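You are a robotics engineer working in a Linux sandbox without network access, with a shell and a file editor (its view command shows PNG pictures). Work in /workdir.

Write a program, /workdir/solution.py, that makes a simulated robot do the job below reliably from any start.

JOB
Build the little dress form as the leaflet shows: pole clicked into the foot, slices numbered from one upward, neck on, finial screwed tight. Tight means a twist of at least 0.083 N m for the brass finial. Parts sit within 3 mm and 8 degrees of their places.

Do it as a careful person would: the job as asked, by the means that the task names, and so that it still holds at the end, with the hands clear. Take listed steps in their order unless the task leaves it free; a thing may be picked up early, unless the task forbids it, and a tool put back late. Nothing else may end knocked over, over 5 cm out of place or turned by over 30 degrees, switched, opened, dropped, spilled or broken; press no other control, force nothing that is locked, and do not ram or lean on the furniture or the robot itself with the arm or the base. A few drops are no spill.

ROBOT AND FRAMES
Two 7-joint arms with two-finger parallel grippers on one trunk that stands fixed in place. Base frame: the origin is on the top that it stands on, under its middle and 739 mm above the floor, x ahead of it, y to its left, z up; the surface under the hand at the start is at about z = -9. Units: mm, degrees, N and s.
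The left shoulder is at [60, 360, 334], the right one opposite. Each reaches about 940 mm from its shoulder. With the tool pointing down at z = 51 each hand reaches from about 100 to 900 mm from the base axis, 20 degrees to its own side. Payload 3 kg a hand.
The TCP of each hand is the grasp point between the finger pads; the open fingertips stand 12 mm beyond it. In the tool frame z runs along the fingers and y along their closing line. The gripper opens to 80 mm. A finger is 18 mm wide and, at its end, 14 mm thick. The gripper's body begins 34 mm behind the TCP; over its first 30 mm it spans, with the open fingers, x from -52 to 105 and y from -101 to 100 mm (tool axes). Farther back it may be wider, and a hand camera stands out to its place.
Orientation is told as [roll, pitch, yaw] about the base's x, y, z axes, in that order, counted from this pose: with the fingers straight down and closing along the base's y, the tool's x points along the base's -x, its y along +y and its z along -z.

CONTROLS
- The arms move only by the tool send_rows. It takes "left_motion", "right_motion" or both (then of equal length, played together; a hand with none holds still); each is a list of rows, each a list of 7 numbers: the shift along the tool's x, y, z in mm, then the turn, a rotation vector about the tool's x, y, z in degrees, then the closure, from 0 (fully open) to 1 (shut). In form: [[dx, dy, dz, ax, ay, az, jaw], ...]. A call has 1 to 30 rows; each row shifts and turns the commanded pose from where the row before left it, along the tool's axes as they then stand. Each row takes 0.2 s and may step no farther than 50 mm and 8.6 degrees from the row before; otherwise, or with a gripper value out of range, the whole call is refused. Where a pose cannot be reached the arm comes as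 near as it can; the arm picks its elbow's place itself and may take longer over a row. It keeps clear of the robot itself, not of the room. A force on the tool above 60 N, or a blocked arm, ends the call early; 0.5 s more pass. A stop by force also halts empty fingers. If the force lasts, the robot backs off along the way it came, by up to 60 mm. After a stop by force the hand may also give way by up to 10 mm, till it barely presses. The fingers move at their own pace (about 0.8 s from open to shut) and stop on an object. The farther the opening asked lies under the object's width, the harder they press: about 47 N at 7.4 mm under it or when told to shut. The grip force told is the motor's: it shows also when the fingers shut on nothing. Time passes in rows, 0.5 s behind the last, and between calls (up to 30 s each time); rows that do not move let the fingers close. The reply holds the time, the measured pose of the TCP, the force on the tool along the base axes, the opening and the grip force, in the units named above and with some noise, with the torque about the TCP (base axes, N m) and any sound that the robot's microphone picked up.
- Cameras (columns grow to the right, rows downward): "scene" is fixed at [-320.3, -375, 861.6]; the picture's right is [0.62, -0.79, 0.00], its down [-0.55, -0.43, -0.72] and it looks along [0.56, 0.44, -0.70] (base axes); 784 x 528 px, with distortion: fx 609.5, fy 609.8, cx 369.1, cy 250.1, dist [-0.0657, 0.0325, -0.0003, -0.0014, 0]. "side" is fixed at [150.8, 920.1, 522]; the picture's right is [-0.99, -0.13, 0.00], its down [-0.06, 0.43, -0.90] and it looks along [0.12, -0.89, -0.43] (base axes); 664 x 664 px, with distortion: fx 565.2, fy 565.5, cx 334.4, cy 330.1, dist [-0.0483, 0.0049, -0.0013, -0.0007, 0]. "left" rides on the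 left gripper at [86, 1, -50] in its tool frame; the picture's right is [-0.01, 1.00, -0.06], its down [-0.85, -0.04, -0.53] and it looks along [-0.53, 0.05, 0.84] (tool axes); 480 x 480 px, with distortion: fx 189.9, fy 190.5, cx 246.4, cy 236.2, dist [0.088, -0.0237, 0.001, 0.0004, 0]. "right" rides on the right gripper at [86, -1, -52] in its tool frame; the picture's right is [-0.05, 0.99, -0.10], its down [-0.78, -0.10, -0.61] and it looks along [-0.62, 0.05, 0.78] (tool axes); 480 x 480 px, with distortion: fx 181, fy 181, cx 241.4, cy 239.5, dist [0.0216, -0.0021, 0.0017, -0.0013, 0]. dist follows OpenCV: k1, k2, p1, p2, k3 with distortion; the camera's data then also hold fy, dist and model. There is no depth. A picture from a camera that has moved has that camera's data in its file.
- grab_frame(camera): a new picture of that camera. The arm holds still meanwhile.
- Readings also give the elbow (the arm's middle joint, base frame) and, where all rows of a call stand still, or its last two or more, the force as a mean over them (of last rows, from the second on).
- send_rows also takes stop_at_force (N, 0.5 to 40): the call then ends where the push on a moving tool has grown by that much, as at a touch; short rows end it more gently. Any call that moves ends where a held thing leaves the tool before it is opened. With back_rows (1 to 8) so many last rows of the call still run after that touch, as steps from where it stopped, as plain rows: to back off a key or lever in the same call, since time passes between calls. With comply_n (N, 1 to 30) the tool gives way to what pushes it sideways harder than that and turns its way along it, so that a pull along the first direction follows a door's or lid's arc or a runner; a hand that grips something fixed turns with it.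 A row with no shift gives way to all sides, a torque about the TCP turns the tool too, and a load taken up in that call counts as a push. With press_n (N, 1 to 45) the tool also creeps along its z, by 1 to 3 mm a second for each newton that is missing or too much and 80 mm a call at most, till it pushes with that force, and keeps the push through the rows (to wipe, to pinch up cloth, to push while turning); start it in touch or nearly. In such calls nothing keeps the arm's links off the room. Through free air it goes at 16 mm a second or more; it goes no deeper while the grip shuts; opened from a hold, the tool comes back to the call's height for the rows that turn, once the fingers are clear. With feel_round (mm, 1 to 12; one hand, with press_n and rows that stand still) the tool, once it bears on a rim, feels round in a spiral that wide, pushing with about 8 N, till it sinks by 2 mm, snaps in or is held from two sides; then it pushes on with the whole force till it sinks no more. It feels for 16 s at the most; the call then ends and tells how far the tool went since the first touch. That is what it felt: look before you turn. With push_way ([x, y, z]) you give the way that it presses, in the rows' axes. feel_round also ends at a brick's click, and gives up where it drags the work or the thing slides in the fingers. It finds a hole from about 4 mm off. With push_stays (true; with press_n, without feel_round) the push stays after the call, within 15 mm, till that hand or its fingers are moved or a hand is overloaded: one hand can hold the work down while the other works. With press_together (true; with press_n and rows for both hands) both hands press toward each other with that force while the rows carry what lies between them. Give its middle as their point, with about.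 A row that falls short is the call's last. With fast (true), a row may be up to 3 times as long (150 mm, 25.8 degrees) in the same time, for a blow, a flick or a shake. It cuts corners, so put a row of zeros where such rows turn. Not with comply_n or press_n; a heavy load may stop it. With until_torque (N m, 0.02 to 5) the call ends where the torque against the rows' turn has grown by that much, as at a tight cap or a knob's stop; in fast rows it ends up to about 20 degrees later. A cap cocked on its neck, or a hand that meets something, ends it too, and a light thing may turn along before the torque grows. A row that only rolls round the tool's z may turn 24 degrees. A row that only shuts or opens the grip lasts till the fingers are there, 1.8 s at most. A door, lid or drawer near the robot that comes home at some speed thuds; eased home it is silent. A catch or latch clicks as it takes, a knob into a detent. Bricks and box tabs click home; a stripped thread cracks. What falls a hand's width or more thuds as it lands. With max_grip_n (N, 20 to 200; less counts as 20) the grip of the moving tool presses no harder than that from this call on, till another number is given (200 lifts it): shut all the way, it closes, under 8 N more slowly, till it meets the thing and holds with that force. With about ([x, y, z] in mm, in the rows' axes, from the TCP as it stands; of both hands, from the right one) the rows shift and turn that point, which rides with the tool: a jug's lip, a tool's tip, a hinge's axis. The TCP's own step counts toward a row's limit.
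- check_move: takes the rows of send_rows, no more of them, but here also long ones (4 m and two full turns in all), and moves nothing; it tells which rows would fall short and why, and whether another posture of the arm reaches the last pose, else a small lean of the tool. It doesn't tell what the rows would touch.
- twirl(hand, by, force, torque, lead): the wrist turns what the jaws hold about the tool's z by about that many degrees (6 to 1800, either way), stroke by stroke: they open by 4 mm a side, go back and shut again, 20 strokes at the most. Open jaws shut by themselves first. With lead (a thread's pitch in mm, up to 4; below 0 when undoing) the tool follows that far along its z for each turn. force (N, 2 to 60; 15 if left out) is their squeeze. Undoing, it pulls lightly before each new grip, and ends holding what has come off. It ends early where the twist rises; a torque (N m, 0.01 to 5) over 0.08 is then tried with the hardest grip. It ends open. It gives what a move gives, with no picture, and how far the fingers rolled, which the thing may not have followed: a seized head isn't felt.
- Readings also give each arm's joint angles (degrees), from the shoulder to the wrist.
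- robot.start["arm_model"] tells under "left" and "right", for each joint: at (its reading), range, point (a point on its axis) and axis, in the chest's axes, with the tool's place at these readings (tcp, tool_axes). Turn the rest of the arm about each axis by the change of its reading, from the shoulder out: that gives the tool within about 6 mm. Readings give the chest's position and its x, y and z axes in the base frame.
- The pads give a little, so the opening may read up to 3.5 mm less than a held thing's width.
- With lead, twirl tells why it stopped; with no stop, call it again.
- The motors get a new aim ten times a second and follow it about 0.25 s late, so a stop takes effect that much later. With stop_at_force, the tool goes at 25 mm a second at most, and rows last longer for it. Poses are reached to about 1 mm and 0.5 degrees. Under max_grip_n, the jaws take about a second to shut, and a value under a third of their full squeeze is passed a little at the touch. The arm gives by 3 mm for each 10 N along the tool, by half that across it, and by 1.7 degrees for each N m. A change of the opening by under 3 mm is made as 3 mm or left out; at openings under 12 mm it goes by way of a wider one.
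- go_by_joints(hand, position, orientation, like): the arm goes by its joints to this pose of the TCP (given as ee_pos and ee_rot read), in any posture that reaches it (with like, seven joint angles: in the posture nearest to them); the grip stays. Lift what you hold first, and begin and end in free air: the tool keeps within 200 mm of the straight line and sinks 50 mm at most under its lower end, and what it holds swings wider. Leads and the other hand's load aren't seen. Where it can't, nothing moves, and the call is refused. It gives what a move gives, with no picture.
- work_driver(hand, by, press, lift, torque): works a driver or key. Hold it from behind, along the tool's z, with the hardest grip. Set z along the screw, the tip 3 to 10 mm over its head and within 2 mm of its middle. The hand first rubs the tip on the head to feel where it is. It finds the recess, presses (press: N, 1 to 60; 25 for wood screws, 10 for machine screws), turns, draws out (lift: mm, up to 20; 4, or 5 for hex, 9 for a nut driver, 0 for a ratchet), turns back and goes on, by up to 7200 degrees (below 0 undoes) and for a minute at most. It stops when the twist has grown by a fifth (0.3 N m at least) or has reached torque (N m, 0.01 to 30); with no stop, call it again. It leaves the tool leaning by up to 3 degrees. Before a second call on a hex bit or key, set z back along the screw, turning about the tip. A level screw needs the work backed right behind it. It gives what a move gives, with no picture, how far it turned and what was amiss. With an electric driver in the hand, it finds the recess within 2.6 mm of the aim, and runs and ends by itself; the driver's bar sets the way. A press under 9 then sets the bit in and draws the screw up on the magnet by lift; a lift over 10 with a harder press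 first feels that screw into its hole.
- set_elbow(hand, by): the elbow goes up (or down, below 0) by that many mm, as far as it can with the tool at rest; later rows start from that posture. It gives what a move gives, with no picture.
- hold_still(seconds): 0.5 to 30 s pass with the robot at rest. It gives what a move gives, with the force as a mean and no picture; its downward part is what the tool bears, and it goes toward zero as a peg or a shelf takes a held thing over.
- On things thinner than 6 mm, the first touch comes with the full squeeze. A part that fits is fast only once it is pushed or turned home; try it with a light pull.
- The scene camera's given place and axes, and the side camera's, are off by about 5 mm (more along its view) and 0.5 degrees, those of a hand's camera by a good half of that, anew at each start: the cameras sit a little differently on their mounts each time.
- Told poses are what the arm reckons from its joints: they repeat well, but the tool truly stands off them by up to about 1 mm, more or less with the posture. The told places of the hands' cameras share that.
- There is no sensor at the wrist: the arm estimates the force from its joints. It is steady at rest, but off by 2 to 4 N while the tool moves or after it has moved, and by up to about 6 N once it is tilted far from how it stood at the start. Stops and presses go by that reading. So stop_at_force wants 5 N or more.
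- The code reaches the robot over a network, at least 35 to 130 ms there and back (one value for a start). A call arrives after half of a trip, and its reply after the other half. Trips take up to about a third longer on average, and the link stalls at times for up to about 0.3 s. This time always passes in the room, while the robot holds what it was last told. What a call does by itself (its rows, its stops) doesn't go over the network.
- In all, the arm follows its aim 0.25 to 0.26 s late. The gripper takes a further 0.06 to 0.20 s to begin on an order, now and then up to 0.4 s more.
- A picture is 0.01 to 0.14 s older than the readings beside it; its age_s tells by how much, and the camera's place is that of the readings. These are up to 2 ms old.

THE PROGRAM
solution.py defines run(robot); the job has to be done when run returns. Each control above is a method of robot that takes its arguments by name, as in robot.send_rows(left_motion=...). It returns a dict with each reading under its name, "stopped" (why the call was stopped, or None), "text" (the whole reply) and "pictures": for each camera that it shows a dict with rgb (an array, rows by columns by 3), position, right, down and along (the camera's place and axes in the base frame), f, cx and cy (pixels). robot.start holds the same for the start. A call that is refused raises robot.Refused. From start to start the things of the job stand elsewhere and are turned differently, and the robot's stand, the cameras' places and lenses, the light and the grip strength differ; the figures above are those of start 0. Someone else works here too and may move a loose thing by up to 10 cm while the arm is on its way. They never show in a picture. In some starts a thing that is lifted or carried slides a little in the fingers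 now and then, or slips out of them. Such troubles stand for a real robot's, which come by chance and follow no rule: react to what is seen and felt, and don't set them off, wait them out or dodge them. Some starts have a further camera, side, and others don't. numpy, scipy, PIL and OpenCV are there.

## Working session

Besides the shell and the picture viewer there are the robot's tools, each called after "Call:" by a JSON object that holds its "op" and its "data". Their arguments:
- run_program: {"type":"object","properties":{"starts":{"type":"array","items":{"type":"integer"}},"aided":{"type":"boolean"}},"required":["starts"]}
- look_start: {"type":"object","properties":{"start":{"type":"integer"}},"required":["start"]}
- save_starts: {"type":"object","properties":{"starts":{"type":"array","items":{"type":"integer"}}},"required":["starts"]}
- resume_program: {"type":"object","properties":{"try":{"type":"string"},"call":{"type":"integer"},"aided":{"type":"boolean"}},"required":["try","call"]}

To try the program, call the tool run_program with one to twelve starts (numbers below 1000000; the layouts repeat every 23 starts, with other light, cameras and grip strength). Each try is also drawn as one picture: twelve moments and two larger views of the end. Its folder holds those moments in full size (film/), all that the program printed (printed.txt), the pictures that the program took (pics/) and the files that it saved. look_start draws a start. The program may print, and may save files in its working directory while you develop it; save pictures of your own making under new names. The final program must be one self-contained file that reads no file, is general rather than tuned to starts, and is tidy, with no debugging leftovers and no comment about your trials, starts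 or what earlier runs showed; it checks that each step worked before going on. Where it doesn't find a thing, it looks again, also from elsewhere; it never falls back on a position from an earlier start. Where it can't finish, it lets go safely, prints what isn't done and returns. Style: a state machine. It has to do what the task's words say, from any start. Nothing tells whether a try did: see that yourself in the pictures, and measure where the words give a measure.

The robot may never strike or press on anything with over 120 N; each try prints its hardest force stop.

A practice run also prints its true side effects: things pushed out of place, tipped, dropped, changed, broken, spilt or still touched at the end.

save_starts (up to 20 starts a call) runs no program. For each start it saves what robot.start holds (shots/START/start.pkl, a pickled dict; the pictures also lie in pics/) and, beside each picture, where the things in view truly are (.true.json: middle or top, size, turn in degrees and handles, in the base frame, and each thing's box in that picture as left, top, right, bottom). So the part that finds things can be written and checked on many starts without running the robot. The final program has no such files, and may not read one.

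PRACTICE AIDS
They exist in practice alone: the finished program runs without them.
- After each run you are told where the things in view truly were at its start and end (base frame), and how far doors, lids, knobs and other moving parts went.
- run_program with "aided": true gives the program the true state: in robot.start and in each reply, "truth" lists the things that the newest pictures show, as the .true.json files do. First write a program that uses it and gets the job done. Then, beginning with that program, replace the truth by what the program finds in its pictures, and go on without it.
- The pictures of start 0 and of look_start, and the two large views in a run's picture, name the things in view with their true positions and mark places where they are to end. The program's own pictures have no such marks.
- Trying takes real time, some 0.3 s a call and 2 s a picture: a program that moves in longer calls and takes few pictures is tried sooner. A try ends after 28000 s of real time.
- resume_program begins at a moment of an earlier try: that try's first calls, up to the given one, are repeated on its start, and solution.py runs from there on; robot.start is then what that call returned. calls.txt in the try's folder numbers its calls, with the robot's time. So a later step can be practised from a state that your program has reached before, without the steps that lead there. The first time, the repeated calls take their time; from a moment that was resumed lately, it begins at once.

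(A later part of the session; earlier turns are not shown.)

```bash
cd /workdir && cat src/00_head.py src/10_geometry.py src/20_shapes.py
```

```text
"""Builds the little dress form: foot, pole, eight slices, neck and finial."""
from enum import Enum, auto
from functools import cache, cached_property
from itertools import product
from typing import NamedTuple

import cv2
import numpy as np
from numpy.linalg import inv, norm
from scipy.optimize import linear_sum_assignment
from scipy.sparse.csgraph import dijkstra
from scipy.spatial import ConvexHull
from scipy.spatial.distance import cdist
from scipy.spatial.transform import Rotation


# ---------------------------------------------------------------- geometry

UP = np.array([0.0, 0.0, 1.0])


def pose(position=(0, 0, 0), angles=(0, 0, 0)):
    """A 4 x 4 pose from a position and roll, pitch and yaw in degrees."""
    T = np.eye(4)
    T[:3, :3] = Rotation.from_euler("xyz", angles, degrees=True).as_matrix()
    T[:3, 3] = position
    return T


def nudge(step):
    """A 4 x 4 pose from a shift and a rotation vector in radians."""
    T = np.eye(4)
    T[:3, :3] = Rotation.from_rotvec(step[3:]).as_matrix()
    T[:3, 3] = step[:3]
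    return T


def between(A, B):
    """The shift and rotation vector that lead from pose A to pose B, in A's axes."""
    D = inv(A) @ B
    return np.r_[D[:3, 3], Rotation.from_matrix(D[:3, :3]).as_rotvec()]


def moved(T, shift):
    """The pose T shifted along the base axes."""
    return pose(shift) @ T


def apply(T, points):
    return points @ T[:3, :3].T + T[:3, 3]


def yaw_of(T):
    return np.degrees(np.arctan2(T[1, 0], T[0, 0]))


def tilt_of(T):
    return np.degrees(np.arccos(min(1.0, abs(T[2, 2]))))


def wrap(angle, period=360):
    return (angle + period / 2) % period - period / 2


def flat_gap(A, B):
    """The distance between two poses as seen from above."""
    return norm(A[:2, 3] - B[:2, 3])


def oval(a, b, z, power=2.0, count=48):
    turn = np.arange(count) * 2 * np.pi / count
    c, s = np.cos(turn), np.sin(turn)
    radius = (np.abs(c) ** power + np.abs(s) ** power) ** (-1 / power)
    return np.c_[a * radius * c, b * radius * s, np.full(count, float(z))]


def disc(radius, z, count=48):
    return oval(radius, radius, z, count=count)


def oblong(a, b, z):
    return np.array([[a, b, z], [-a, b, z], [-a, -b, z], [a, -b, z]], float)


def corners(xs, ys, zs):
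    return np.array(list(product(xs, ys, zs)), float)


def row_of(a, b, count):
    return np.linspace(np.array(a, float), np.array(b, float), count)


ALL_WAYS = np.vstack([disc(np.cos(rise), np.sin(rise), 16) for rise in np.radians([0, 20, 45, 70])])


class Solid:
    """The convex hull of some points."""

    def __init__(self, *rings):
        self.points = np.vstack(rings)
        hull = ConvexHull(self.points)
        self.faces = hull.equations
        self.planes = np.unique(self.faces.round(4), axis=0)
        self.bounds = np.vstack([self.planes, np.c_[ALL_WAYS, -(self.points @ ALL_WAYS.T).max(0)]])
        self.edges = np.array([(corner[k - 1], corner[k - 2], face, other[k])
                               for face, (corner, other) in enumerate(zip(hull.simplices, hull.neighbors))
                               for k in range(3) if other[k] > face])
        normals = self.faces[self.edges[:, 2:], :3]
        self.sharp = (normals[:, 0] * normals[:, 1]).sum(1) < np.cos(np.radians(36))
        self.middle = (self.points.min(0) + self.points.max(0)) / 2
        self.radius = norm(self.points - self.middle, axis=1).max()

    def lines(self, eye):
        """The ends of the outline edges and creases that face an eye."""
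        facing = (self.faces[:, :3] @ eye + self.faces[:, 3] > 0)[self.edges[:, 2:]].sum(1)
        return self.edges[(facing == 1) | ((facing == 2) & self.sharp), :2]

    def gap(self, points, radii):
        """How far each ball keeps from the solid at the least; below zero where it reaches in."""
        gaps = norm(points - self.middle, axis=-1) - self.radius - radii
        near = gaps < 40
        depths = (points[near] @ self.bounds[:, :3].T + self.bounds[:, 3]).max(-1)
        gaps[near] = depths - np.broadcast_to(radii, gaps.shape)[near]
        return gaps

    def hides(self, points, eye, grow):
        """Which of the points lie behind or in the solid, grown by so much, as seen from an eye."""
        near = points @ self.planes[:, :3].T + self.planes[:, 3] - grow
        far = self.planes[:, :3] @ eye + self.planes[:, 3] - grow
        crossing = near / (near - far + 1e-12)
        enters = np.where(near > 0, crossing, 0).max(1)
        leaves = np.where(far > 0, crossing, 1).min(1)
        return (enters < leaves) & ~((near > 0) & (far > 0)).any(1)


class Shape:
    """Convex solids and flat marks. A mark is a loop, and whether its inside is lighter (1), darker (-1) or either (0)."""

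    def __init__(self, solids, marks=()):
        self.solids, self.marks = solids, marks
        self.points = np.vstack([solid.points for solid in solids] + [loop for loop, _ in marks])
        self.height = self.points[:, 2].max()
        self.outline = self.points[np.unique((self.points @ np.vstack([ALL_WAYS, -ALL_WAYS]).T).argmax(0))]

    def lines(self, eye, marked):
        """The edges to be expected from an eye: the numbers of their ends, and their shade."""
        found, first = [], 0
        for solid in self.solids:
            ends = solid.lines(eye) + first
            found.append(np.c_[ends, np.zeros(len(ends), int)])
            first += len(solid.points)
        for loop, shade in self.marks:
            ends = first + np.arange(len(loop))
            if marked and eye[2] > loop[0, 2]:
                found.append(np.c_[ends, np.roll(ends, -1), np.full(len(loop), shade)])
            first += len(loop)
        return np.vstack(found)


class Body:
    """A shape at a pose."""

    def __init__(self, name, shape, T, scale=1.0):
        self.name, self.shape, self.T, self.scale = name, shape, T, scale

    def at(self, T):
        return Body(self.name, self.shape, T, self.scale)

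    def local(self, points):
        return (points - self.T[:3, 3]) @ self.T[:3, :3] / self.scale

    def world(self, points):
        return apply(self.T, points * self.scale)

    @property
    def height(self):
        return self.shape.height * self.scale

    def gap(self, points, radii=0.0):
        local = self.local(points)
        return self.scale * np.min([solid.gap(local, radii / self.scale) for solid in self.shape.solids], 0)

    def hides(self, points, eye, grow):
        points, eye = self.local(points), self.local(eye)
        rays = (points - eye) / norm(points - eye, axis=1)[:, None]
        hidden = np.zeros(len(points), bool)
        for solid in self.shape.solids:
            close = norm(np.cross(rays, solid.middle - eye), axis=1) < solid.radius + 2 * abs(grow)
            if close.any():
                hidden[close] |= solid.hides(points[close], eye, grow)
        return hidden


# ---------------------------------------------------------------- shapes, in mm at the nominal size

# The outlines of the printed digits in tenths of a millimetre, each with the ink on its left.
DIGITS = {
    1: "-10,65 -40,44 -41,32 -38,29 -14,44 -10,42 -9,-41 -14,-46 -40,-48 -42,-61 -39,-65 43,-65 46,-60 44,-47 19,-46 "
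       "16,-42 14,63",
    2: "-28,63 -40,51 -45,38 -44,33 -22,31 -11,45 3,48 14,42 16,28 9,14 -35,-28 -46,-46 -46,-62 -37,-65 44,-63 "
       "46,-49 42,-43 -8,-43 -13,-39 -11,-34 24,-5 38,13 44,32 38,54 30,62 13,69 -5,70",
    3: "-15,66 -28,61 -36,54 -44,35 -23,32 -15,44 -5,49 4,49 14,43 18,31 16,20 6,13 -12,10 -14,-5 15,-14 20,-21 "
       "20,-35 14,-44 2,-48 -14,-45 -25,-29 -44,-30 -47,-33 -39,-52 -26,-62 -11,-66 13,-66 35,-56 45,-40 46,-25 "
       "42,-14 33,-5 18,1 38,17 42,28 42,39 36,53 22,64 6,67",
    4: "8,69 1,63 -49,-15 -50,-34 -45,-38 8,-38 11,-43 11,-62 33,-64 36,-60 36,-40 52,-35 53,-21 51,-18 39,-18 "
       "35,-14 35,65 31,69; 9,38 10,-15 7,-18 -25,-17 -24,-10",
    5: "-37,68 -40,63 -44,-3 -23,-5 -8,2 7,2 18,-9 20,-25 16,-36 6,-44 -11,-43 -25,-29 -45,-31 -47,-35 -45,-42 "
       "-37,-54 -20,-63 4,-65 22,-61 36,-51 44,-37 47,-21 45,-3 37,11 23,21 1,24 -17,18 -17,44 -13,50 37,50 38,66 "
       "36,68",
    6: "-5,68 -25,61 -39,44 -46,14 -46,-18 -40,-41 -29,-56 -12,-65 10,-66 27,-60 41,-45 46,-25 43,-6 36,8 19,18 0,20 "
       "-20,11 -19,28 -12,42 -4,48 9,46 19,36 37,38 41,42 36,53 26,62 13,67; -2,1 12,-2 20,-18 16,-39 11,-44 2,-46 "
       "-6,-45 -13,-40 -19,-25 -17,-8",
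    7: "39,65 -42,65 -46,62 -46,49 -43,45 14,45 17,42 -19,-23 -26,-53 -24,-65 -7,-65 -2,-62 9,-13 41,45",
    8: "-22,66 -37,56 -45,40 -43,22 -28,3 -39,-4 -46,-16 -47,-39 -38,-55 -22,-63 -11,-66 21,-64 35,-55 44,-40 46,-27 "
       "43,-14 37,-4 26,5 40,21 42,43 35,56 21,65 -1,68; -11,-6 5,-5 16,-12 19,-32 12,-45 -6,-48 -18,-40 -21,-22 "
       "-18,-13; -6,50 8,49 16,37 14,21 4,14 -11,16 -18,25 -17,42",
}
# The form's half width and half depth where the slices meet, from the bottom up.
SEAMS = [(40.2, 25.4), (42.9, 27.1), (39.5, 25.4), (31.8, 21.5), (29.3, 20.2), (34.5, 24.3), (39.3, 27.0), (42.3, 23.4),
         (28.2, 15.8)]
BULGES = {2: [(41.7, 26.8, 7.3)], 6: [(36.9, 26.0, 7.3)], 8: [(42.8, 21.1, 5.8), (38.4, 18.2, 10.9)]}
SLICES = range(1, 9)
SLICE_HEIGHT = 14.55
HOLE = (8.9, 6.1)
BOARD = np.array([136.0, 328.0, 6.0])  # half depth, half length, thickness
HOLDER_ON_BOARD = np.array([89.0, -103.2, 0.0])


def slice_shape(number):
    """Odd slices are pale with dark ink, even ones dark with white ink. Each bears its underlined number twice."""
    rings = [(*SEAMS[number - 1], 0), *BULGES.get(number, []), (*SEAMS[number], SLICE_HEIGHT)]
    digit = [np.array([[*map(int, point.split(",")), 0] for point in loop.split()]) / 10 + [0, 1.5, 0]
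             for loop in DIGITS[number].split(";")]
    ink = [loop + [17.4, 0, SLICE_HEIGHT] for loop in [*digit, oblong(4.3, 0.95, 0) - [0, 8.1, 0]]]
    pale = number % 2
    marks = [(loop * [side, side, 1], -1 if pale else 1) for loop in ink for side in (1, -1)]
    return Shape([Solid(*[oval(*ring, 2.4) for ring in rings])], [(oblong(*HOLE, SLICE_HEIGHT), -pale), *marks])


SHAPES = {number: slice_shape(number) for number in SLICES}
SHAPES["neck"] = Shape([Solid(disc(15.5, 0.2), disc(14.0, 16.6))], [(oblong(*HOLE, 16.6), -1)])
SHAPES["finial"] = Shape([Solid(disc(13.2, 0.2), disc(13.2, 10.3), disc(5.5, 13.9)),
                          Solid(disc(5.5, 13.9), disc(7.7, 19.9), disc(7.4, 21.8), disc(1.8, 27.9))])
SHAPES["foot"] = Shape([Solid(disc(51.2, 0.9), disc(51.2, 10.3), disc(17.9, 19.2)), Solid(disc(18.7, 33.4), disc(18.3, 54.2))],
                       [(oblong(8.7, 5.9, 54.2), -1)])
SHAPES["pole"] = Shape([Solid(oblong(8.36, 5.5, 0), oblong(8.36, 5.5, 155.9), oblong(6.55, 3.7, 157.7)),
                        Solid(disc(2.55, 157.7, 16), disc(2.55, 167.2, 16))])
SHAPES["holder"] = Shape([Solid(oblong(20.6, 17.7, 0), oblong(20.6, 17.7, 22.9))])
SHAPES["leaflet"] = Shape([Solid(corners([0], [-210, 210], [3]), corners([180], [-210, 210], [262]), [[181, 0, 259]])])
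SHAPES["board"] = Shape([Solid(oblong(*BOARD[:2], -BOARD[2]), oblong(*BOARD[:2], 0))])

ORDER = ("pole", *SLICES, "neck", "finial")
SOCKET, SHOULDER, TIP = 54.2, 191.5, 201.0  # heights in the finished form
SEATS = {"pole": 33.8, **{name: SOCKET + 14.9 * k for k, name in enumerate(ORDER[1:-1])}, "finial": SHOULDER}
SHAPES["tip"] = Shape([Solid(solid.points.clip(min=[-9, -9, 115]) + SEATS["pole"] * UP) for solid in SHAPES["pole"].solids])


@cache
def form_shape(count):
    """The foot with so many parts in their places."""
    levels = [("foot", 0)] + [(name, SEATS[name]) for name in ORDER[:count]]
    top, height = levels[-1]
    return Shape([Solid(solid.points + [0, 0, z]) for name, z in levels for solid in SHAPES[name].solids],
                 [(loop + [0, 0, height], shade) for loop, shade in SHAPES[top].marks[bool(count):]])


def hand_bodies(tool, opening):
    """The fingers and the palm, somewhat large, as they stand in the way of the hand's own camera."""
    return [Body("hand", FINGER, tool @ pose(angles=(0, 0, turn)) @ pose((0, opening / 2, 0))) for turn in (0, 180)] + [
        Body("hand", PALM, tool)]


FINGER = Shape([Solid(corners([-9.5, 9.5], [0, 15], [12.5, -7])),
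                Solid(corners([-9.5, 9.5], [5, 16], [-5]), corners([-11, 11], [3, 28], [-36]))])
PALM = Shape([Solid(corners([-21, 21], [-103, 103], [-33]), corners([-33, 33], [-103, 103], [-90]))])
```

```bash
cd /workdir && cat src/50_room.py src/55_grips.py
```

```text
# ---------------------------------------------------------------- the room and the ways through it

class Trouble(Exception):
    """A step did not go as it should."""


def block(name, xs, ys, zs, T=np.eye(4)):
    return Body(name, Shape([Solid(corners(xs, ys, zs))]), T)


class Room:
    """What is known of everything that the arms have to keep clear of."""

    GIVE = 3.0  # surfaces count as this much lower, so that fingertips may come down close to them

    def __init__(self, shoulders):
        self.things = {}
        self.table, self.board, self.scale = 0.0, None, 1.0
        self.plates = [(shoulder + [-30, 0, -333], (132, 98)) for shoulder in shoulders]
        post = Shape([Solid(disc(55, -20, 16), disc(52, 64, 16)), Solid(corners([-115, 66], [-28, 28], [86, 101]), disc(32, 64, 16)),
                      Solid(disc(20, 100, 16), disc(20, 700, 16) - [150, 0, 0])])
        base = Shape([Solid(disc(104, -333, 32), disc(104, -185, 32), disc(75, -155, 32))])
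        self.stand = [Body("stand", post, np.eye(4))] + [Body("stand", base, pose(shoulder)) for shoulder in shoulders] + [
            block("plate", [-a, a], [-b, b], [-20, -self.GIVE], pose(top)) for top, (a, b) in self.plates]
        self.around = [block("bench", [100, 800], [-700, 700], [-20, 195]),
                       Body("bench", Shape([Solid(corners([500, 800], [-700, 700], [195]),
                                                  corners([550, 800], [-700, 700], [275]))]), np.eye(4)),
                       block("wall", [-800, 800], [-900, -490], [-20, 1200]),
                       block("shelf", [330, 900], [-900, 900], [790, 1200])]

    def furnish(self, board, scale):
        """Sets the table, the walls and the shelf by the work board. Its x points away from the robot."""
        self.board, self.scale, self.table = board, scale, board[2, 3] - BOARD[2] * scale
        depth, length = BOARD[:2] * scale
        self.around = [block("table", [-900, 900], [-1200, 1200], [-200, -BOARD[2] * scale - self.GIVE], board),
                       block("board", [-depth, depth], [-length, length], [-20, -self.GIVE], board),
                       block("wall", [-900, 900], [-1200, -635], [-20, 1200], board),
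                       block("wall", [350, 900], [-1200, 1200], [-20, 1200], board),
                       block("shelf", [20, 900], [-1200, 1200], [795, 1200], board)]

    def others(self, name):
        return [body for other, body in self.things.items() if other != name]

    def over_board(self, points, rim):
        return (np.abs(apply(inv(self.board), points)[..., :2]) < BOARD[:2] * self.scale + rim).all(-1)

    def near_board(self, points, rim):
        return points[self.over_board(points, rim)]

    def floor(self, points, rim=3.0):
        """The height of the table, board or plate under each point, their rims taken so much farther out."""
        heights = np.full(points.shape[:-1], self.table)
        heights[self.over_board(points, rim)] = self.board[2, 3]
        for top, size in self.plates:
            heights[(np.abs(points - top)[..., :2] < np.add(size, rim)).all(-1)] = top[2]
        return heights

    def gaps(self, middles, radii, skip=()):
        """The least gap between each set of balls and the room."""
        bodies = self.stand + self.around + [body for name, body in self.things.items() if name not in skip]
        return np.min([body.gap(middles, radii).min(-1) for body in bodies], 0)


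class Arm:
    """One arm: its readings, its moves, and the planning of them."""

    MARGIN = 16.0
    SWIVELS = (0, 20, -20, 40, -40, 60, -60)

    def __init__(self, side, link):
        self.side, self.link = side, link
        self.outward = 1 if side == "left" else -1
        start = link.readings
        chest = pose(start["chest position"])
        chest[:3, :3] = np.transpose(start["chest axes"])
        self.chain = Chain(start["arm_model"][side], chest)
        self.eye = Eye(start["pictures"][side], self.T)
        self.palm = palm_balls(self.eye.mount[:3, 3])
        self.aim, self.opening = self.T, 80.0
        self.held = None  # the body in the fingers, with its pose in the tool's frame
        self.room = self.other = None
        self.park = tool_pose((480, 350 * self.outward, 450))
        self.park_q = self.chain.solve([self.park])[0][0]

    def reading(self, name):
        return np.array(self.link.readings[f"{self.side}_{name}"], float)

    @property
    def T(self):
        return tool_pose(self.reading("ee_pos"), self.reading("ee_rot"))

    @property
    def q(self):
        return self.reading("joint angles")

    @property
    def width(self):
        return float(self.reading("width"))

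    # planning

    def hand(self, opening=None):
        """Balls that cover the hand as it is, with its load, or else bare at a given opening."""
        groups = [finger_balls(self.width if opening is None else opening), self.palm]
        if self.held and opening is None:
            outline = self.held.world(self.held.shape.outline)
            groups.append(balls((outline, 0), (row_of(*self.held.world(np.outer([6, self.held.shape.height - 6], UP)), 12), 5)))
        return np.vstack(groups)

    def clearance(self, q, opening=None, skip=(), other_q=None):
        """The least gap between this arm and anything else, itself included, for each posture."""
        middles, radii, links = self.chain.cover(q, self.hand(opening))
        moving = links >= 2
        gaps = self.room.gaps(middles[:, moving], (radii + 8 * (links < 6))[moving], skip)
        other_q = self.other.q if other_q is None else other_q
        theirs, sizes, _ = self.other.chain.cover(other_q[None], HAND_ROUGH)
        apart = cdist(middles.reshape(-1, 3), theirs[0]).reshape(len(q), len(radii), -1) - radii[:, None] - sizes
        far, near = links >= 5, links <= 1
        own = norm(middles[:, far, None] - middles[:, None, near], axis=-1) - radii[far, None] - radii[near]
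        return np.min([gaps, apart.min((1, 2)) - ROBOT_GAP, own.min((1, 2)) - ROBOT_GAP], 0)

    def postures(self, paths, **options):
        """For each path of tool poses: the best posture at each pose, its least clearance, and the cost of the swivel."""
        paths = np.asarray(paths)
        best = np.zeros((*paths.shape[:2], 7)), np.full(len(paths), -99.0), np.zeros(len(paths))
        merit = np.full(len(paths), -99.0)
        for swivel in self.SWIVELS:
            cost = abs(swivel) / 8
            todo = np.flatnonzero(merit < self.MARGIN + 4 - cost)
            if not len(todo):
                break
            q, spare = self.chain.solve(paths[todo].reshape(-1, 4, 4), swivel)
            q, spare = q.reshape(len(todo), -1, 7), spare.reshape(len(todo), -1).min(1)
            good = (spare > 1.5) & (np.abs(np.diff(q, axis=1)) < 100).all((1, 2))
            if good.any():
                todo, q, spare = todo[good], q[good], spare[good]
                gaps = self.clearance(q.reshape(-1, 7), **options).reshape(len(todo), -1).min(1)
                worth = np.minimum(gaps, self.MARGIN + 4) - cost - np.maximum(8 - spare, 0)
                better = worth > merit[todo]
                merit[todo[better]] = worth[better]
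                for store, values in zip(best, (q, gaps, np.full(len(todo), cost))):
                    store[todo[better]] = values[better]
        return best

    def roll_room(self, way):
        """By how many degrees the tool can roll where it stands, clockwise (way 1) or back (way -1)."""
        chain, turns = self.chain, np.arange(10, 300, 10)
        q = self.q + np.outer(way * turns, np.eye(7)[6]) * np.sign(chain.axes[6] @ chain.tool[:3, 2])
        free = (np.minimum(q - chain.low, chain.high - q)[:, 6] > 20) & (self.clearance(q, 50, ["form"]) > 5)
        return 10 * np.append(free, False).argmin()

    def stations(self, ends, breadth):
        """Clear postures over and around two end postures; a greater breadth gives more, and more varied ones."""
        chance, poses = np.random.default_rng(breadth), []
        for T in self.chain.forward(ends):
            inward, yaw = np.array([340 - T[0, 3], -T[1, 3], 0]), yaw_of(T @ DOWN)
            for rise, share in product((0, 50, 110, 180, 260), (0, 0.3, 0.65)):
                if rise or share:
                    poses.append(moved(T if rise < 100 else tool_pose(T[:3, 3], (0, 0, yaw)), share * inward + [0, 0, rise]))
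            for _ in range(40 * breadth):
                shift = chance.normal(0, 60, 3) + chance.random() * inward + [0, 0, chance.uniform(0, 260)]
                poses.append(tool_pose(T[:3, 3] + shift, (0, 0, yaw + chance.normal(0, 40))))
                poses.append(moved(T, chance.normal(0, 35, 3) + [0, 0, 30]))
        q, gaps, _ = self.postures(np.array([T for T in poses if T[2, 3] < 480])[:, None])
        return q[gaps > self.MARGIN, 0]

    def route(self, goal, barred, breadth=0):
        """Postures that lead from here to a goal posture with straight joint moves between them."""
        ends = np.array([self.q, goal])
        nodes = np.vstack([ends, self.stations(ends, breadth)])
        slack = np.minimum(self.clearance(nodes) - 3, self.MARGIN)
        costs = 25 + norm((nodes[:, None] - nodes) * [1, 1, 0.5, 1, 0.3, 0.3, 0.3], axis=-1)
        for a, b in barred:
            costs[np.ix_(np.abs(nodes - a).max(1) < 6, np.abs(nodes - b).max(1) < 6)] = np.inf
        checked = set()
        while len(checked) < 400:
            lengths, before = dijkstra(costs, indices=0, return_predecessors=True)
            if np.isinf(lengths[1]):
                break
            path = [1]
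            while path[0]:
                path.insert(0, before[path[0]])
            hops = set(zip(path, path[1:])) - checked
            if not hops:
                return nodes[path[1:]]
            for a, b in hops:
                share = np.linspace(0, 1, int(costs[a, b] / 2.5))
                least = np.minimum(slack[a] + 25 * share, slack[b] + 25 * (1 - share)).clip(max=self.MARGIN - 3)
                if (self.clearance(nodes[a] + share[:, None] * (nodes[b] - nodes[a])) < least).any():
                    costs[a, b] = np.inf
                checked.add((a, b))
        if breadth < 2:
            return self.route(goal, barred, breadth + 1)
        raise Trouble(f"no clear way for the {self.side} arm")

    # moving

    def travel(self, T, q=None):
        """Goes through free air to a tool pose."""
        if q is None:
            q, gaps, _ = self.postures([[T]])
            if gaps[0] < 3:
                raise Trouble(f"no room for the {self.side} arm")
            q = q[0, 0]
        barred = []
        while len(barred) < 8:
            way = self.route(q, barred)
            for node, goal in zip(way, [*self.chain.forward(way)[:-1], T]):
                angles = Rotation.from_matrix((goal @ DOWN)[:3, :3]).as_euler("xyz", degrees=True)
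                try:
                    reply = self.link.call("go_by_joints", hand=self.side, position=goal[:3, 3].tolist(),
                                           orientation=angles.tolist(), like=node.tolist())
                except self.link.robot.Refused:
                    barred.append((self.q, node))
                    break
                self.aim = self.T if reply["stopped"] else goal
                if reply["stopped"]:
                    raise Trouble(f"the {self.side} arm was stopped on its way")
            else:
                return
        raise Trouble(f"the {self.side} arm was refused its way")

    def rows(self, rows, **options):
        """Sends rows of shift and turn at the present opening, and tells whether they were stopped or fell short."""
        jaw = 1 - self.opening / 80
        for first in range(0, len(rows), 30):
            motion = [[*map(float, row), jaw] for row in rows[first:first + 30]]
            reply = self.link.call("send_rows", **{f"{self.side}_motion": motion}, **options)
            if reply["stopped"] or "out of reach" in reply["text"]:
                self.aim = self.T
                return True
            for row in motion:
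                self.aim = self.aim @ nudge(np.r_[row[:3], np.radians(row[3:6])])
        return False

    def slide(self, T, step=20.0, **options):
        """Goes straight to a tool pose, and tells whether it was stopped on the way."""
        shift, turn = np.split(between(self.aim, T), 2)
        count = int(max(norm(shift) / step, np.degrees(norm(turn)) / 6)) + 1
        turned = Rotation.from_rotvec(np.arange(count)[:, None] * turn / count)
        return self.rows(np.c_[turned.inv().apply(shift / count), np.tile(np.degrees(turn) / count, (count, 1))], **options)

    def rise(self, height, step=20.0, **options):
        return self.slide(moved(self.aim, (0, 0, height)), step, **options)

    def slide_exactly(self, T):
        """Goes straight to a tool pose, and tries again while the readings put the tool or its load beside it."""
        point = self.held.T if self.held else np.eye(4)
        self.slide(T)
        for _ in range(2):
            if flat_gap(self.T @ point, T @ point) > 0.6:
                self.rise(3)
                self.slide(T)

    def roll(self, angle, step, axis=DOWN, **options):
        """Turns clockwise about the z of a pose in the tool's frame, and tells whether that was stopped."""
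        shift, turn = np.split(between(np.eye(4), axis @ pose(angles=(0, 0, -np.sign(angle) * step)) @ inv(axis)), 2)
        return self.rows([np.r_[shift, np.degrees(turn)]] * int(abs(angle) / step), **options)

    def stow(self):
        if np.abs(self.q - self.park_q).max() > 10:
            self.travel(self.park, self.park_q)

    def set_jaws(self, opening, squeeze=200):
        self.opening = float(np.clip(opening, 0, 80))
        self.rows(np.zeros((3, 6)), max_grip_n=squeeze)

    def look(self, load=None):
        return View(self.link.robot.grab_frame(camera=self.side)["pictures"][self.side], self.eye, self.width, load)


class Link:
    """The robot, with its newest readings and the sounds that it has heard."""

    def __init__(self, robot):
        self.robot, self.readings, self.sounds = robot, dict(robot.start), ""

    def call(self, control, **arguments):
        reply = getattr(self.robot, control)(**arguments)
        self.readings.update(reply)
        self.sounds += str(reply.get("heard", ""))
        return reply


# ---------------------------------------------------------------- choosing grips

PAD = pose((0, 0, -6))  # the TCP, seen from the middle of the part of the pads that is used


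@cache
def grips(name):
    """Ways to hold a part: the pads' poses in its frame, its width between them, and how awkward each way is."""
    if name in SLICES:
        ways = [((shift, 0, 7.5), side + skew, abs(skew) / 2.5 + abs(shift) / 3)
                for side, skew, shift in product((0, 180), span(30, 10), (0, -12, 12))]
    elif name == "pole":
        ways = [((0, 0, 136), turn, turn % 180 / 15) for turn in range(0, 360, 90)]
    else:
        ways = [((0, 0, 7.5), turn, 0) for turn in range(0, 360, 15)]
    poses, widths, costs = [], [], []
    for (point, turn, cost), pitch in product(ways, range(0, 360, 9)):
        poses.append(tool_pose(point, (0, 0, turn)) @ pose(angles=(0, pitch, 0)))
        widths.append(2 * np.abs((SHAPES[name].outline - point) @ poses[-1][:3, 1]).max())
        costs.append(cost + max(wrap(pitch) / 6, -wrap(pitch) / 2.5))
    return np.array(poses), np.array(widths), np.array(costs)


def finger_dip(room, tools, opening):
    """How far the fingers at each tool pose would come below a hair's breadth over the floor."""
    fingers = np.vstack([finger_balls(opening), finger_balls(opening - 14)])
    middles = fingers[:, :3] @ tools[:, :3, :3].transpose(0, 2, 1) + tools[:, None, :3, 3]
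    return (room.floor(middles) + 1.3 + fingers[:, 3] - middles[..., 2]).max(1).clip(min=0)


def way_out(tool):
    """The tool's poses from a grip up to free air."""
    lifted = moved(tool, (0, 0, 32))
    return [tool, lifted, lifted @ pose((0, 0, -30))]


class Grip(NamedTuple):
    arm: Arm
    pads: np.ndarray  # in the part's frame
    opening: float
    q: np.ndarray  # the posture in free air over the part

    def tool(self, body):
        tool = body.T @ self.pads @ PAD
        return moved(tool, (0, 0, finger_dip(self.arm.room, tool[None], self.opening)[0]))


def mount_ways(arm, form, held):
    """For each way round that a held part fits the form: the tool's poses to look from, at the entry, and at depth."""
    entry = SOCKET if held.name == "pole" else TIP
    depth = 3 if held.name == "finial" else min(40 - tilt_of(held.T) / 4, (entry - SEATS[held.name] - 1) * form.scale)
    aside = held.shape.outline[:, 0].max() + 24
    ways = []
    for turn in range(0, 360, 30 if held.name == "finial" else 180):
        tool = form.T @ pose((0, 0, entry * form.scale), (0, 0, turn)) @ inv(held.T)
        back = tool[:3, :3] @ arm.eye.mount[:3, 3] * [-1, -1, 0]
        ways.append([moved(tool, aside * back / norm(back) + [0, 0, 14]), tool, moved(tool, (0, 0, -depth))])
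    return ways


def strain(gaps, costs):
    """What it costs to take ways with these clearances."""
    return np.where(gaps > 3, costs + np.maximum(8 - gaps, 0) / 2, np.inf)


def mount_costs(arm, form, loads, opening):
    """How awkward it is to put a part on the form, for each way that the hand may hold it."""
    ways = np.array([mount_ways(arm, form, held) for held in loads])
    _, gaps, costs = arm.postures(ways.reshape(-1, 3, 4, 4), opening=opening, other_q=arm.other.park_q)
    costs = strain(gaps, costs).reshape(len(loads), -1).min(1)
    return np.where([can_mount(held) for held in loads], costs, np.inf)


def can_mount(held):
    """The finial has to be turned, so it must lie along the tool."""
    return held.T[2, 2] < -np.cos(np.radians(4 if held.name == "finial" else 75))


def choose_grip(arms, room, body, shunned=()):
    """The handiest grip on a part, if possible one with which it can go straight onto the form; None if there is none."""
    pads, widths, costs = grips(body.name)
    pads = pads.copy()
    pads[:, :3, 3] *= body.scale
    openings = np.minimum(np.ceil((widths * body.scale + 12) / 4) * 4, 80)
    tools = body.T @ pads @ PAD
    slants = np.degrees(np.arccos(-tools[:, 2, 2].clip(-1, 1)))
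    costs = costs + slants / 12 + sum(8 * (np.abs(pads - grip.pads)[:, :3, :3].max((1, 2)) < 0.3) for grip in shunned)
    usable = (slants < 50) & (np.abs(tools[:, 2, 1]) < 0.4) & (openings > widths * body.scale + 6)
    batches = []
    for opening in np.unique(openings[usable]):
        which = np.flatnonzero(usable & (openings == opening))
        dips = finger_dip(room, tools[which], opening)
        tools[which, 2, 3] += dips
        costs[which] += dips ** 2 / 3
        for arm in arms:
            hand = arm.hand(opening)
            middles = hand[:, :3] @ tools[which, :3, :3].transpose(0, 2, 1) + tools[which, None, :3, 3]
            clear = which[(dips < 6.5) & (room.gaps(middles, hand[:, 3]) > 3)]
            clear = clear[np.argsort(costs[clear])]
            extra = 1.5 * (np.abs(arm.q - arm.park_q).max() < 10) + (body.T[1, 3] * arm.outward < 0)
            batches += [(costs[clear[k]] + extra, extra, arm, opening, clear[k:k + 16]) for k in range(0, len(clear), 16)]
    best, least = None, np.inf
    for bound, extra, arm, opening, which in sorted(batches, key=lambda batch: batch[0]):
        if bound > least - 2:
            break
        q, gaps, swivels = arm.postures([way_out(tool) for tool in tools[which]], opening=opening, other_q=arm.other.park_q)
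        totals = extra + costs[which] + strain(gaps, swivels)
        fair = totals < least
        if fair.any():
            loads = [body.at(inv(tool) @ body.T) for tool in tools[which[fair]]]
            totals[fair] += np.minimum(mount_costs(arm, room.things["form"], loads, opening), 20)
            k = totals.argmin()
            if totals[k] < least:
                best, least = Grip(arm, pads[which[k]], opening, q[k, -1]), totals[k]
    choose_grip.cost = least
    return best


def cheapest(arm, ways, costs, **options):
    """Of ways that are each worth a cost, the best that an arm can take: its cost, its number and its last posture."""
    order, best = np.argsort(costs), (np.inf, None, None)
    for which in np.split(order, range(24, len(order), 24)):
        if not len(which) or costs[which[0]] > best[0] - 2:
            break
        q, gaps, swivels = arm.postures([ways[k] for k in which], **options)
        totals = np.take(costs, which) + strain(gaps, swivels)
        if totals.min() < best[0]:
            best = totals.min(), which[totals.argmin()], q[totals.argmin(), -1]
    return best


def choose_rest(arm, room):
    """Where the hand can lay its load down as upright as may be, with room around: the tool's pose, and a posture over it."""
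    held, opening = arm.held, min(80, arm.width + 14)
    if held.name == "pole":
        places = [(room.things["holder"].T @ pose(4 * UP, (0, 0, turn)), 0) for turn in (0, 180)]
    else:
        spots = apply(room.board, corners(span(80, 20), span(270, 30), [0]))
        space = np.min([body.gap(spots + 8 * UP) for body in room.things.values()], 0)
        cramp = np.maximum(130 - room.gaps(spots[:, None] + 140 * UP, np.zeros(1)), 0)
        cramp += 3 * np.maximum(75 - space, 0) + norm(spots - arm.T[:3, 3], axis=1) / 5 + 1000 * (space < 48)
        places = [(pose(spots[k], (0, 0, turn)), cramp[k] / 10) for k in np.argsort(cramp)[:30:3] for turn in range(0, 360, 45)]
    tools, costs = [], []
    for (place, cost), lean in product(places, (0, 15, 30, 45, 58, 70)):
        tool = place @ inv(held.T)
        axis = np.cross(UP, tool[:3, 2])
        if lean <= np.degrees(np.arccos(-tool[2, 2].clip(-1, 1))):
            body = held.at(place.copy())
            body.T[:3, :3] = Rotation.from_rotvec(lean * axis / max(norm(axis), 1e-9), degrees=True).as_matrix() @ place[:3, :3]
            tools.append(moved(body.T, (place[2, 3] - body.world(held.shape.outline)[:, 2].min()) * UP) @ inv(held.T))
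            costs.append(cost + lean / 2)
    tools = [moved(tool, dip * UP) for tool, dip in zip(tools, finger_dip(room, np.array(tools), opening))]
    _, k, q = cheapest(arm, [way_out(tool) for tool in tools], costs, opening=opening)
    if k is None:
        raise Trouble(f"no place to lay {title(held.name)} down")
    return tools[k], q


def choose_drag(arms, room, body):
    """How shut fingertips on a part's top can draw it to where it can be gripped: the arm, its poses and a posture."""
    ends = []
    for length, heading in product((30, 55, 80, 110, 150), disc(1, 0, 16)):
        track = row_of(body.world(body.shape.outline), body.world(body.shape.outline) + length * heading, 8).reshape(-1, 3)
        if (room.floor(track, 0) < track[:, 2] + 2).all() and min(other.gap(track).min() for other in room.others(body.name)) > 4:
            end = moved(body.T, length * heading)
            tools = [end @ tool_pose(14 * UP, (0, 0, turn)) @ pose(angles=(0, pitch, 0))
                     for turn, pitch in product((0, 180, 20, -20, 160, 200), (0, 20, -20))]
            dips = finger_dip(room, np.array(tools), 70)
            ways = [way_out(moved(tool, dip * UP)) for tool, dip in zip(tools, dips)]
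            cost = min(cheapest(arm, ways, dips ** 2 / 3 + np.arange(len(ways)) / 2, opening=70, skip=[body.name],
                                other_q=arm.other.park_q)[0] for arm in arms)
            ends.append((min(cost, 60 + flat_gap(end, room.board) / 5) + length / 15, length * heading))
    for _, shift in sorted(ends, key=lambda end: end[0])[:6]:
        ways, costs = [], []
        for turn, pitch in product(range(0, 360, 20), span(40, 10)):
            tool = tool_pose(body.world(body.shape.height * UP), (0, pitch, turn)) @ pose(-12 * UP)
            tool = moved(tool, 9 * abs(np.sin(np.radians(pitch))) * UP)
            ways.append([moved(tool, shift + 40 * UP), moved(tool, shift), tool, moved(tool, 40 * UP)])
            costs.append(abs(pitch) / 4)
        options = [(*cheapest(arm, ways, costs, opening=0, skip=[body.name], other_q=arm.other.park_q), arm) for arm in arms]
        cost, k, q, arm = min(options, key=lambda option: option[0])
        if k is not None:
            return arm, ways[k][::-1], q
    raise Trouble(f"no hand can get at {title(body.name)}")


def title(name):
    return f"slice {name}" if name in SLICES else f"the {name}"
```

```bash
cd /workdir && cat src/60_job.py
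```

```text
# ---------------------------------------------------------------- the job

class State(Enum):
    SURVEY = auto()    # look the bench over and find everything on it
    FETCH = auto()     # take up the next part
    DRAG = auto()      # draw it out of a corner where no grip has room
    SET_DOWN = auto()  # lay it on a free spot, so that it can be taken better
    LINE_UP = auto()   # bring it over the form
    LOWER = auto()     # put it into the foot, over the pole or onto the stud
    REGRIP = auto()    # take a new hold of the pole or the finial where it stands on the form
    CLICK = auto()     # push the pole home
    SCREW = auto()     # run the finial down its thread by one stroke
    TIGHTEN = auto()   # twist it on, and feel whether it is tight
    INSPECT = auto()   # let go, and see that the part sits in its place
    RECOVER = auto()   # get the hand free after a step went wrong
    LEAVE = auto()     # let go and take the hands away
    DONE = auto()


FASTENING = {"pole": State.CLICK, "finial": State.SCREW}

# Where the left hand looks from, as position and roll, pitch and yaw; the right hand mirrors it.
OUTLOOKS = np.array([(400, 300, 250, 0, 0, 60), (340, 60, 240, 0, 20, 0), (380, 300, 240, 0, -20, -90),
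                     (380, 40, 230, 0, 35, -90), (340, 140, 250, 0, 15, -180)], float)


class Builder:
    """The state machine. Each state's method does its step, checks it, and names the next state."""

    PATIENCE = 8  # setbacks with one part
    TIGHT = 0.16  # N m; the 0.083 that are asked, and as much as the arm's feel may be off

    def __init__(self, robot):
        self.link = Link(robot)
        self.arms = [Arm(side, self.link) for side in ("left", "right")]
        self.room = Room([arm.chain.shoulder for arm in self.arms])
        for arm, other in zip(self.arms, self.arms[::-1]):
            arm.room, arm.other = self.room, other
        self.count = self.setbacks = self.surveys = self.strokes = self.twists = 0
        self.tried = []        # the grips used on the present part
        self.fastened = set()  # the parts that were felt to be fast
        self.way = None        # the tool's poses from over the form down onto it
        self.axis = DOWN       # the finial's pose in the tool's frame while it is turned

    @property
    def part(self):
        return ORDER[self.count]

    @property
    def form(self):
        return self.room.things["form"]

    def run(self, state=State.SURVEY):
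        while state is not State.DONE:
            try:
                if self.setbacks > self.PATIENCE and state is not State.RECOVER:
                    state = State.LEAVE
                state = getattr(self, state.name.lower())()
            except (Trouble, self.link.robot.Refused) as trouble:
                print(f"{state.name}: {trouble}")
                self.setbacks += 1
                state = {State.LEAVE: State.DONE, State.RECOVER: State.LEAVE}.get(state, State.RECOVER)
        left = ORDER[self.count:]
        print("Not done: " + ", ".join(map(title, left)) if left else "The dress form is built.")

    def next_part(self):
        self.count, self.setbacks, self.tried = self.count + 1, 0, []
        self.form.shape = form_shape(self.count)
        return State.FETCH if self.count < len(ORDER) else State.LEAVE

    def tour(self):
        """Pictures of the bench from both hands, from somewhat other places each time."""
        chance, views = np.random.default_rng(self.surveys), []
        for arm in (self.arm, self.arm.other):
            arm.other.stow()
            if not arm.held:
                arm.set_jaws(80)
            for outlook in OUTLOOKS + bool(self.surveys) * chance.uniform(-1, 1, OUTLOOKS.shape) * [50, 50, 10, 0, 5, 20]:
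                outlook = outlook * [1, arm.outward, 1, 1, 1, arm.outward]
                T = tool_pose(outlook[:3] + 30 * UP * bool(self.count), outlook[3:])
                q, gaps, _ = arm.postures([[T]])
                if gaps[0] > 10:
                    arm.travel(T, q[0, 0])
                    views.append(arm.look(arm.held))
        self.surveys += 1
        return views

    def survey(self):
        if not self.surveys:
            for arm in self.arms:
                arm.rise(max(0, 380 - arm.aim[2, 3]))
        views = self.tour()
        take_stock(views, self.room, self.count)
        if self.arm.held:
            self.room.things.pop(self.part, None)
            return State.LINE_UP
        if self.part in self.room.things:
            return State.FETCH
        height = find_mounted(self.part, best_views(views, self.form.world(SEATS[self.part] * UP), 5), self.form)
        if height < 12 and self.part in FASTENING.keys() - self.fastened:
            return State.REGRIP
        if height > 3:
            raise Trouble(f"{title(self.part)} is neither in its place nor to be seen on the bench")
        return self.next_part()

    def fetch(self):
        body = self.room.things.get(self.part)
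        if body is None:
            return State.SURVEY
        grip = choose_grip(self.arms, self.room, body, self.tried)
        if grip is None:
            return State.DRAG
        self.arm = arm = grip.arm
        arm.other.stow()
        arm.set_jaws(grip.opening)
        arm.travel(way_out(grip.tool(body))[-1], grip.q)
        if not recognise(body, arm.look(), self.room.others(body.name), spread(2, 0.3, 0.5, 3)):
            raise Trouble(f"{title(body.name)} is not where it was")
        down, lifted, free = way_out(grip.tool(body))
        arm.slide(lifted)
        if arm.slide(down, 5, stop_at_force=7):
            self.tried.append(grip)
            if arm.T[2, 3] > down[2, 3] + 4:
                raise Trouble(f"the fingers met something on the way to {title(body.name)}")
            arm.rise(1.5)
        arm.set_jaws(0)
        if arm.width < 6:
            raise Trouble(f"the fingers missed {title(body.name)}")
        self.tried.append(grip)
        arm.held = self.room.things.pop(body.name).at(inv(arm.T) @ body.T)
        if arm.slide(lifted, 10) or arm.slide(free):
            raise Trouble(f"{title(body.name)} did not come up")
        self.check_load()
        return State.LINE_UP

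    def check_load(self):
        """Sees how the part lies in the fingers, and gives the view."""
        view = self.arm.look()
        held = study_load(self.arm.held, view) if self.arm.width > 6 else None
        if held is None:
            raise Trouble(f"{title(self.part)} is not in the fingers as it should be")
        self.arm.held = held
        return view

    def line_up(self):
        arm = self.arm
        arm.other.stow()
        ways = mount_ways(arm, self.form, arm.held)
        q, gaps, costs = arm.postures(ways, opening=min(80, arm.width + 14))
        costs = strain(gaps, costs) + np.abs(q[:, 0] - arm.q).max(1) / 100
        if np.isinf(costs.min()) or not can_mount(arm.held):
            return State.SET_DOWN
        k = costs.argmin()
        arm.travel(ways[k][0], q[k, 0])
        view = self.check_load()
        if not study_form(self.form, self.count, view, [arm.held.at(view.tool @ arm.held.T), *self.room.others("form")]):
            self.setbacks += 1
            return State.SURVEY
        self.way = mount_ways(arm, self.form, arm.held)[k]
        if arm.slide(moved(self.way[1], 12 * UP)):
            raise Trouble(f"{title(self.part)} did not get over the form")
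        return State.LOWER

    def lower(self):
        """Where the part comes down on a rim, it is lifted a little and tried at spots round about."""
        arm, (_, entry, deep), depth = self.arm, self.way, -1
        rim, inside, beyond = {"pole": (0, 14, 3), "finial": (0, 1, 3)}.get(self.part, (TIP - SHOULDER, 20, 0))
        self.link.sounds = ""
        ring = apply(pose(angles=(0, 0, 30 * self.setbacks)), disc(0.8 + 0.6 * (self.setbacks % 2), 0, 5))
        for shift in np.vstack([np.zeros((2, 3)), ring]):
            arm.slide_exactly(moved(entry, shift + (3 - depth) * UP))
            arm.slide(moved(deep, shift - beyond * UP), 3, stop_at_force=7)
            depth = entry[2, 3] - arm.T[2, 3]
            if DEBUG: print("   lowered %.1f" % depth, shift[:2], "off", (arm.T @ arm.held.T - entry @ arm.held.T)[:2, 3])
            if arm.width < 6 or depth < rim - 4:
                break
            if depth > inside:
                self.axis = arm.held.T
                return FASTENING.get(self.part, State.INSPECT)
            arm.rise(3)
        raise Trouble(f"{title(self.part)} did not go onto the form")

    def regrip(self):
        arm, name = self.arm, self.part
        point = self.form.world((SHOULDER + (14.5 if name == "finial" else -15)) * UP)
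        if norm(arm.T[:3, 3] - point) < 20:
            arm.roll(-arm.roll_room(-1), 20)
        else:
            ways = [[tool_pose(point + rise * UP, (0, 0, yaw)) for rise in (0, 50)] for yaw in range(0, 360, 30)]
            arm.other.stow()
            _, k, q = cheapest(arm, ways, np.zeros(len(ways)), opening=44)
            if k is None:
                self.arm = arm.other
                raise Trouble(f"no room for the {arm.side} hand over the form")
            arm.set_jaws(44)
            arm.travel(ways[k][1], q)
        tool = tool_pose(point, (0, 0, yaw_of(arm.aim @ DOWN)))
        if arm.slide(tool, 5, stop_at_force=7):
            raise Trouble(f"the fingers met something on the way to {title(name)}")
        arm.set_jaws(0, 30 if name == "finial" else 200)
        if arm.width < 6:
            raise Trouble(f"the fingers missed {title(name)}")
        self.axis = DOWN
        return State.TIGHTEN if self.twists else FASTENING[name]

    def click(self):
        arm, rest = self.arm, self.arm.aim
        arm.held = None
        while "snap" not in self.link.sounds and arm.aim[2, 3] > rest[2, 3] - 35:
            missing = 54 - arm.reading("wrist_force")[2]
            if missing < 3 or arm.rise(-min(6, missing / 4), 2):
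                break
        pushed = arm.reading("wrist_force")[2]
        arm.slide(moved(rest, (arm.T[2, 3] - rest[2, 3]) * UP), 5)
        if "snap" not in self.link.sounds and pushed < 48:
            raise Trouble("the pole did not click")
        self.fastened.add("pole")
        return State.INSPECT

    def screw(self):
        arm = self.arm
        arm.held = None
        self.strokes += 1
        if not self.strokes % 20:
            raise Trouble("the finial does not get tight")
        arm.rise(-2)
        arm.roll(arm.roll_room(1) - 10, 8, self.axis, until_torque=0.18)
        return State.TIGHTEN

    def tighten(self):
        """The twist on the finial is the torque that goes when the fingers open. It has to be felt twice running."""
        arm = self.arm
        arm.roll(10, 2, self.axis)
        twist = arm.reading("wrist_torque")[2]
        arm.set_jaws(arm.width + 12)
        twist -= arm.reading("wrist_torque")[2]
        if DEBUG: print("   twist %.2f" % twist, arm.reading("wrist_force"), arm.T[:3, 3], arm.q[6])
        self.twists = self.twists + 1 if twist >= self.TIGHT else 0
        if self.twists < 2:
            arm.rise(6)
            return State.REGRIP
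        self.fastened.add("finial")
        return State.INSPECT

    def inspect(self):
        arm, form = self.arm, self.form
        if not arm.opening:
            arm.set_jaws(arm.width + 14)
        arm.held = None
        arm.rise(form.world((TIP + (50 if self.part == "finial" else 34)) * UP)[2] - arm.aim[2, 3])
        if find_mounted(self.part, [arm.look()], form) > 3:
            raise Trouble(f"{title(self.part)} is not to be seen in its place")
        return self.next_part()

    def drag(self):
        body = self.room.things[self.part]
        self.arm, (over, top, end, free), q = choose_drag(self.arms, self.room, body)
        arm = self.arm
        arm.other.stow()
        arm.set_jaws(60)
        arm.travel(over, q)
        if not recognise(body, arm.look(), self.room.others(body.name), spread(2, 0.3, 0.5, 3)):
            raise Trouble(f"{title(body.name)} is not where it was")
        arm.set_jaws(0)
        arm.slide(moved(top, -5 * UP), 4, stop_at_force=6)
        arm.rise(-2.5)
        arm.slide(moved(arm.aim, (end - top)[:3, 3]), 5, stop_at_force=18)
        if DEBUG: print("   dragged", arm.reading("wrist_force"), (arm.T - end)[:3, 3], (end - top)[:3, 3])
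        arm.rise(40)
        self.setbacks += 1
        return self.refind(body.at(moved(body.T, (arm.T - top)[:3, 3] * [1, 1, 0])))

    def set_down(self):
        arm = self.arm
        tool, q = choose_rest(arm, self.room)
        down, lifted, free = way_out(tool)
        arm.travel(free, q)
        arm.slide(lifted, 5, stop_at_force=7) or arm.slide(down, 5, stop_at_force=7)
        body = arm.held.at(down @ arm.held.T)
        arm.set_jaws(arm.width + 14)
        arm.held = None
        arm.slide(moved(lifted, max(0, arm.T[2, 3] - down[2, 3]) * UP))
        arm.slide(free)
        self.setbacks += 1
        return self.refind(body.at(pose([*body.T[:2, 3], self.room.board[2, 3]], (0, 0, yaw_of(body.T)))))

    def refind(self, body):
        """Looks whether a part lies about where the hand left it."""
        view = self.arm.look()
        if body.name in SLICES:
            body.T = read_marks(view, [body.name], body.T, body.scale, 30, span(60, 5))[body.name][1]
        if not recognise(body, view, self.room.others(body.name), spread(3, 0.3, 0.5, 5)):
            return State.SURVEY
        self.room.things[body.name] = body
        return State.FETCH

    def recover(self):
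        arm = self.arm
        if arm.held and arm.width > 6:
            arm.rise(45)
            return State.LINE_UP if self.setbacks % 3 else State.SET_DOWN
        arm.held = None
        arm.set_jaws(max(arm.opening, arm.width + 14))
        arm.rise(40)
        return State.SURVEY

    def leave(self):
        if self.arm.held and self.arm.width > 6:
            self.set_down()
        for arm in (self.arm, self.arm.other):
            arm.stow()
        return State.DONE


def run(robot):
    Builder(robot).run()
```

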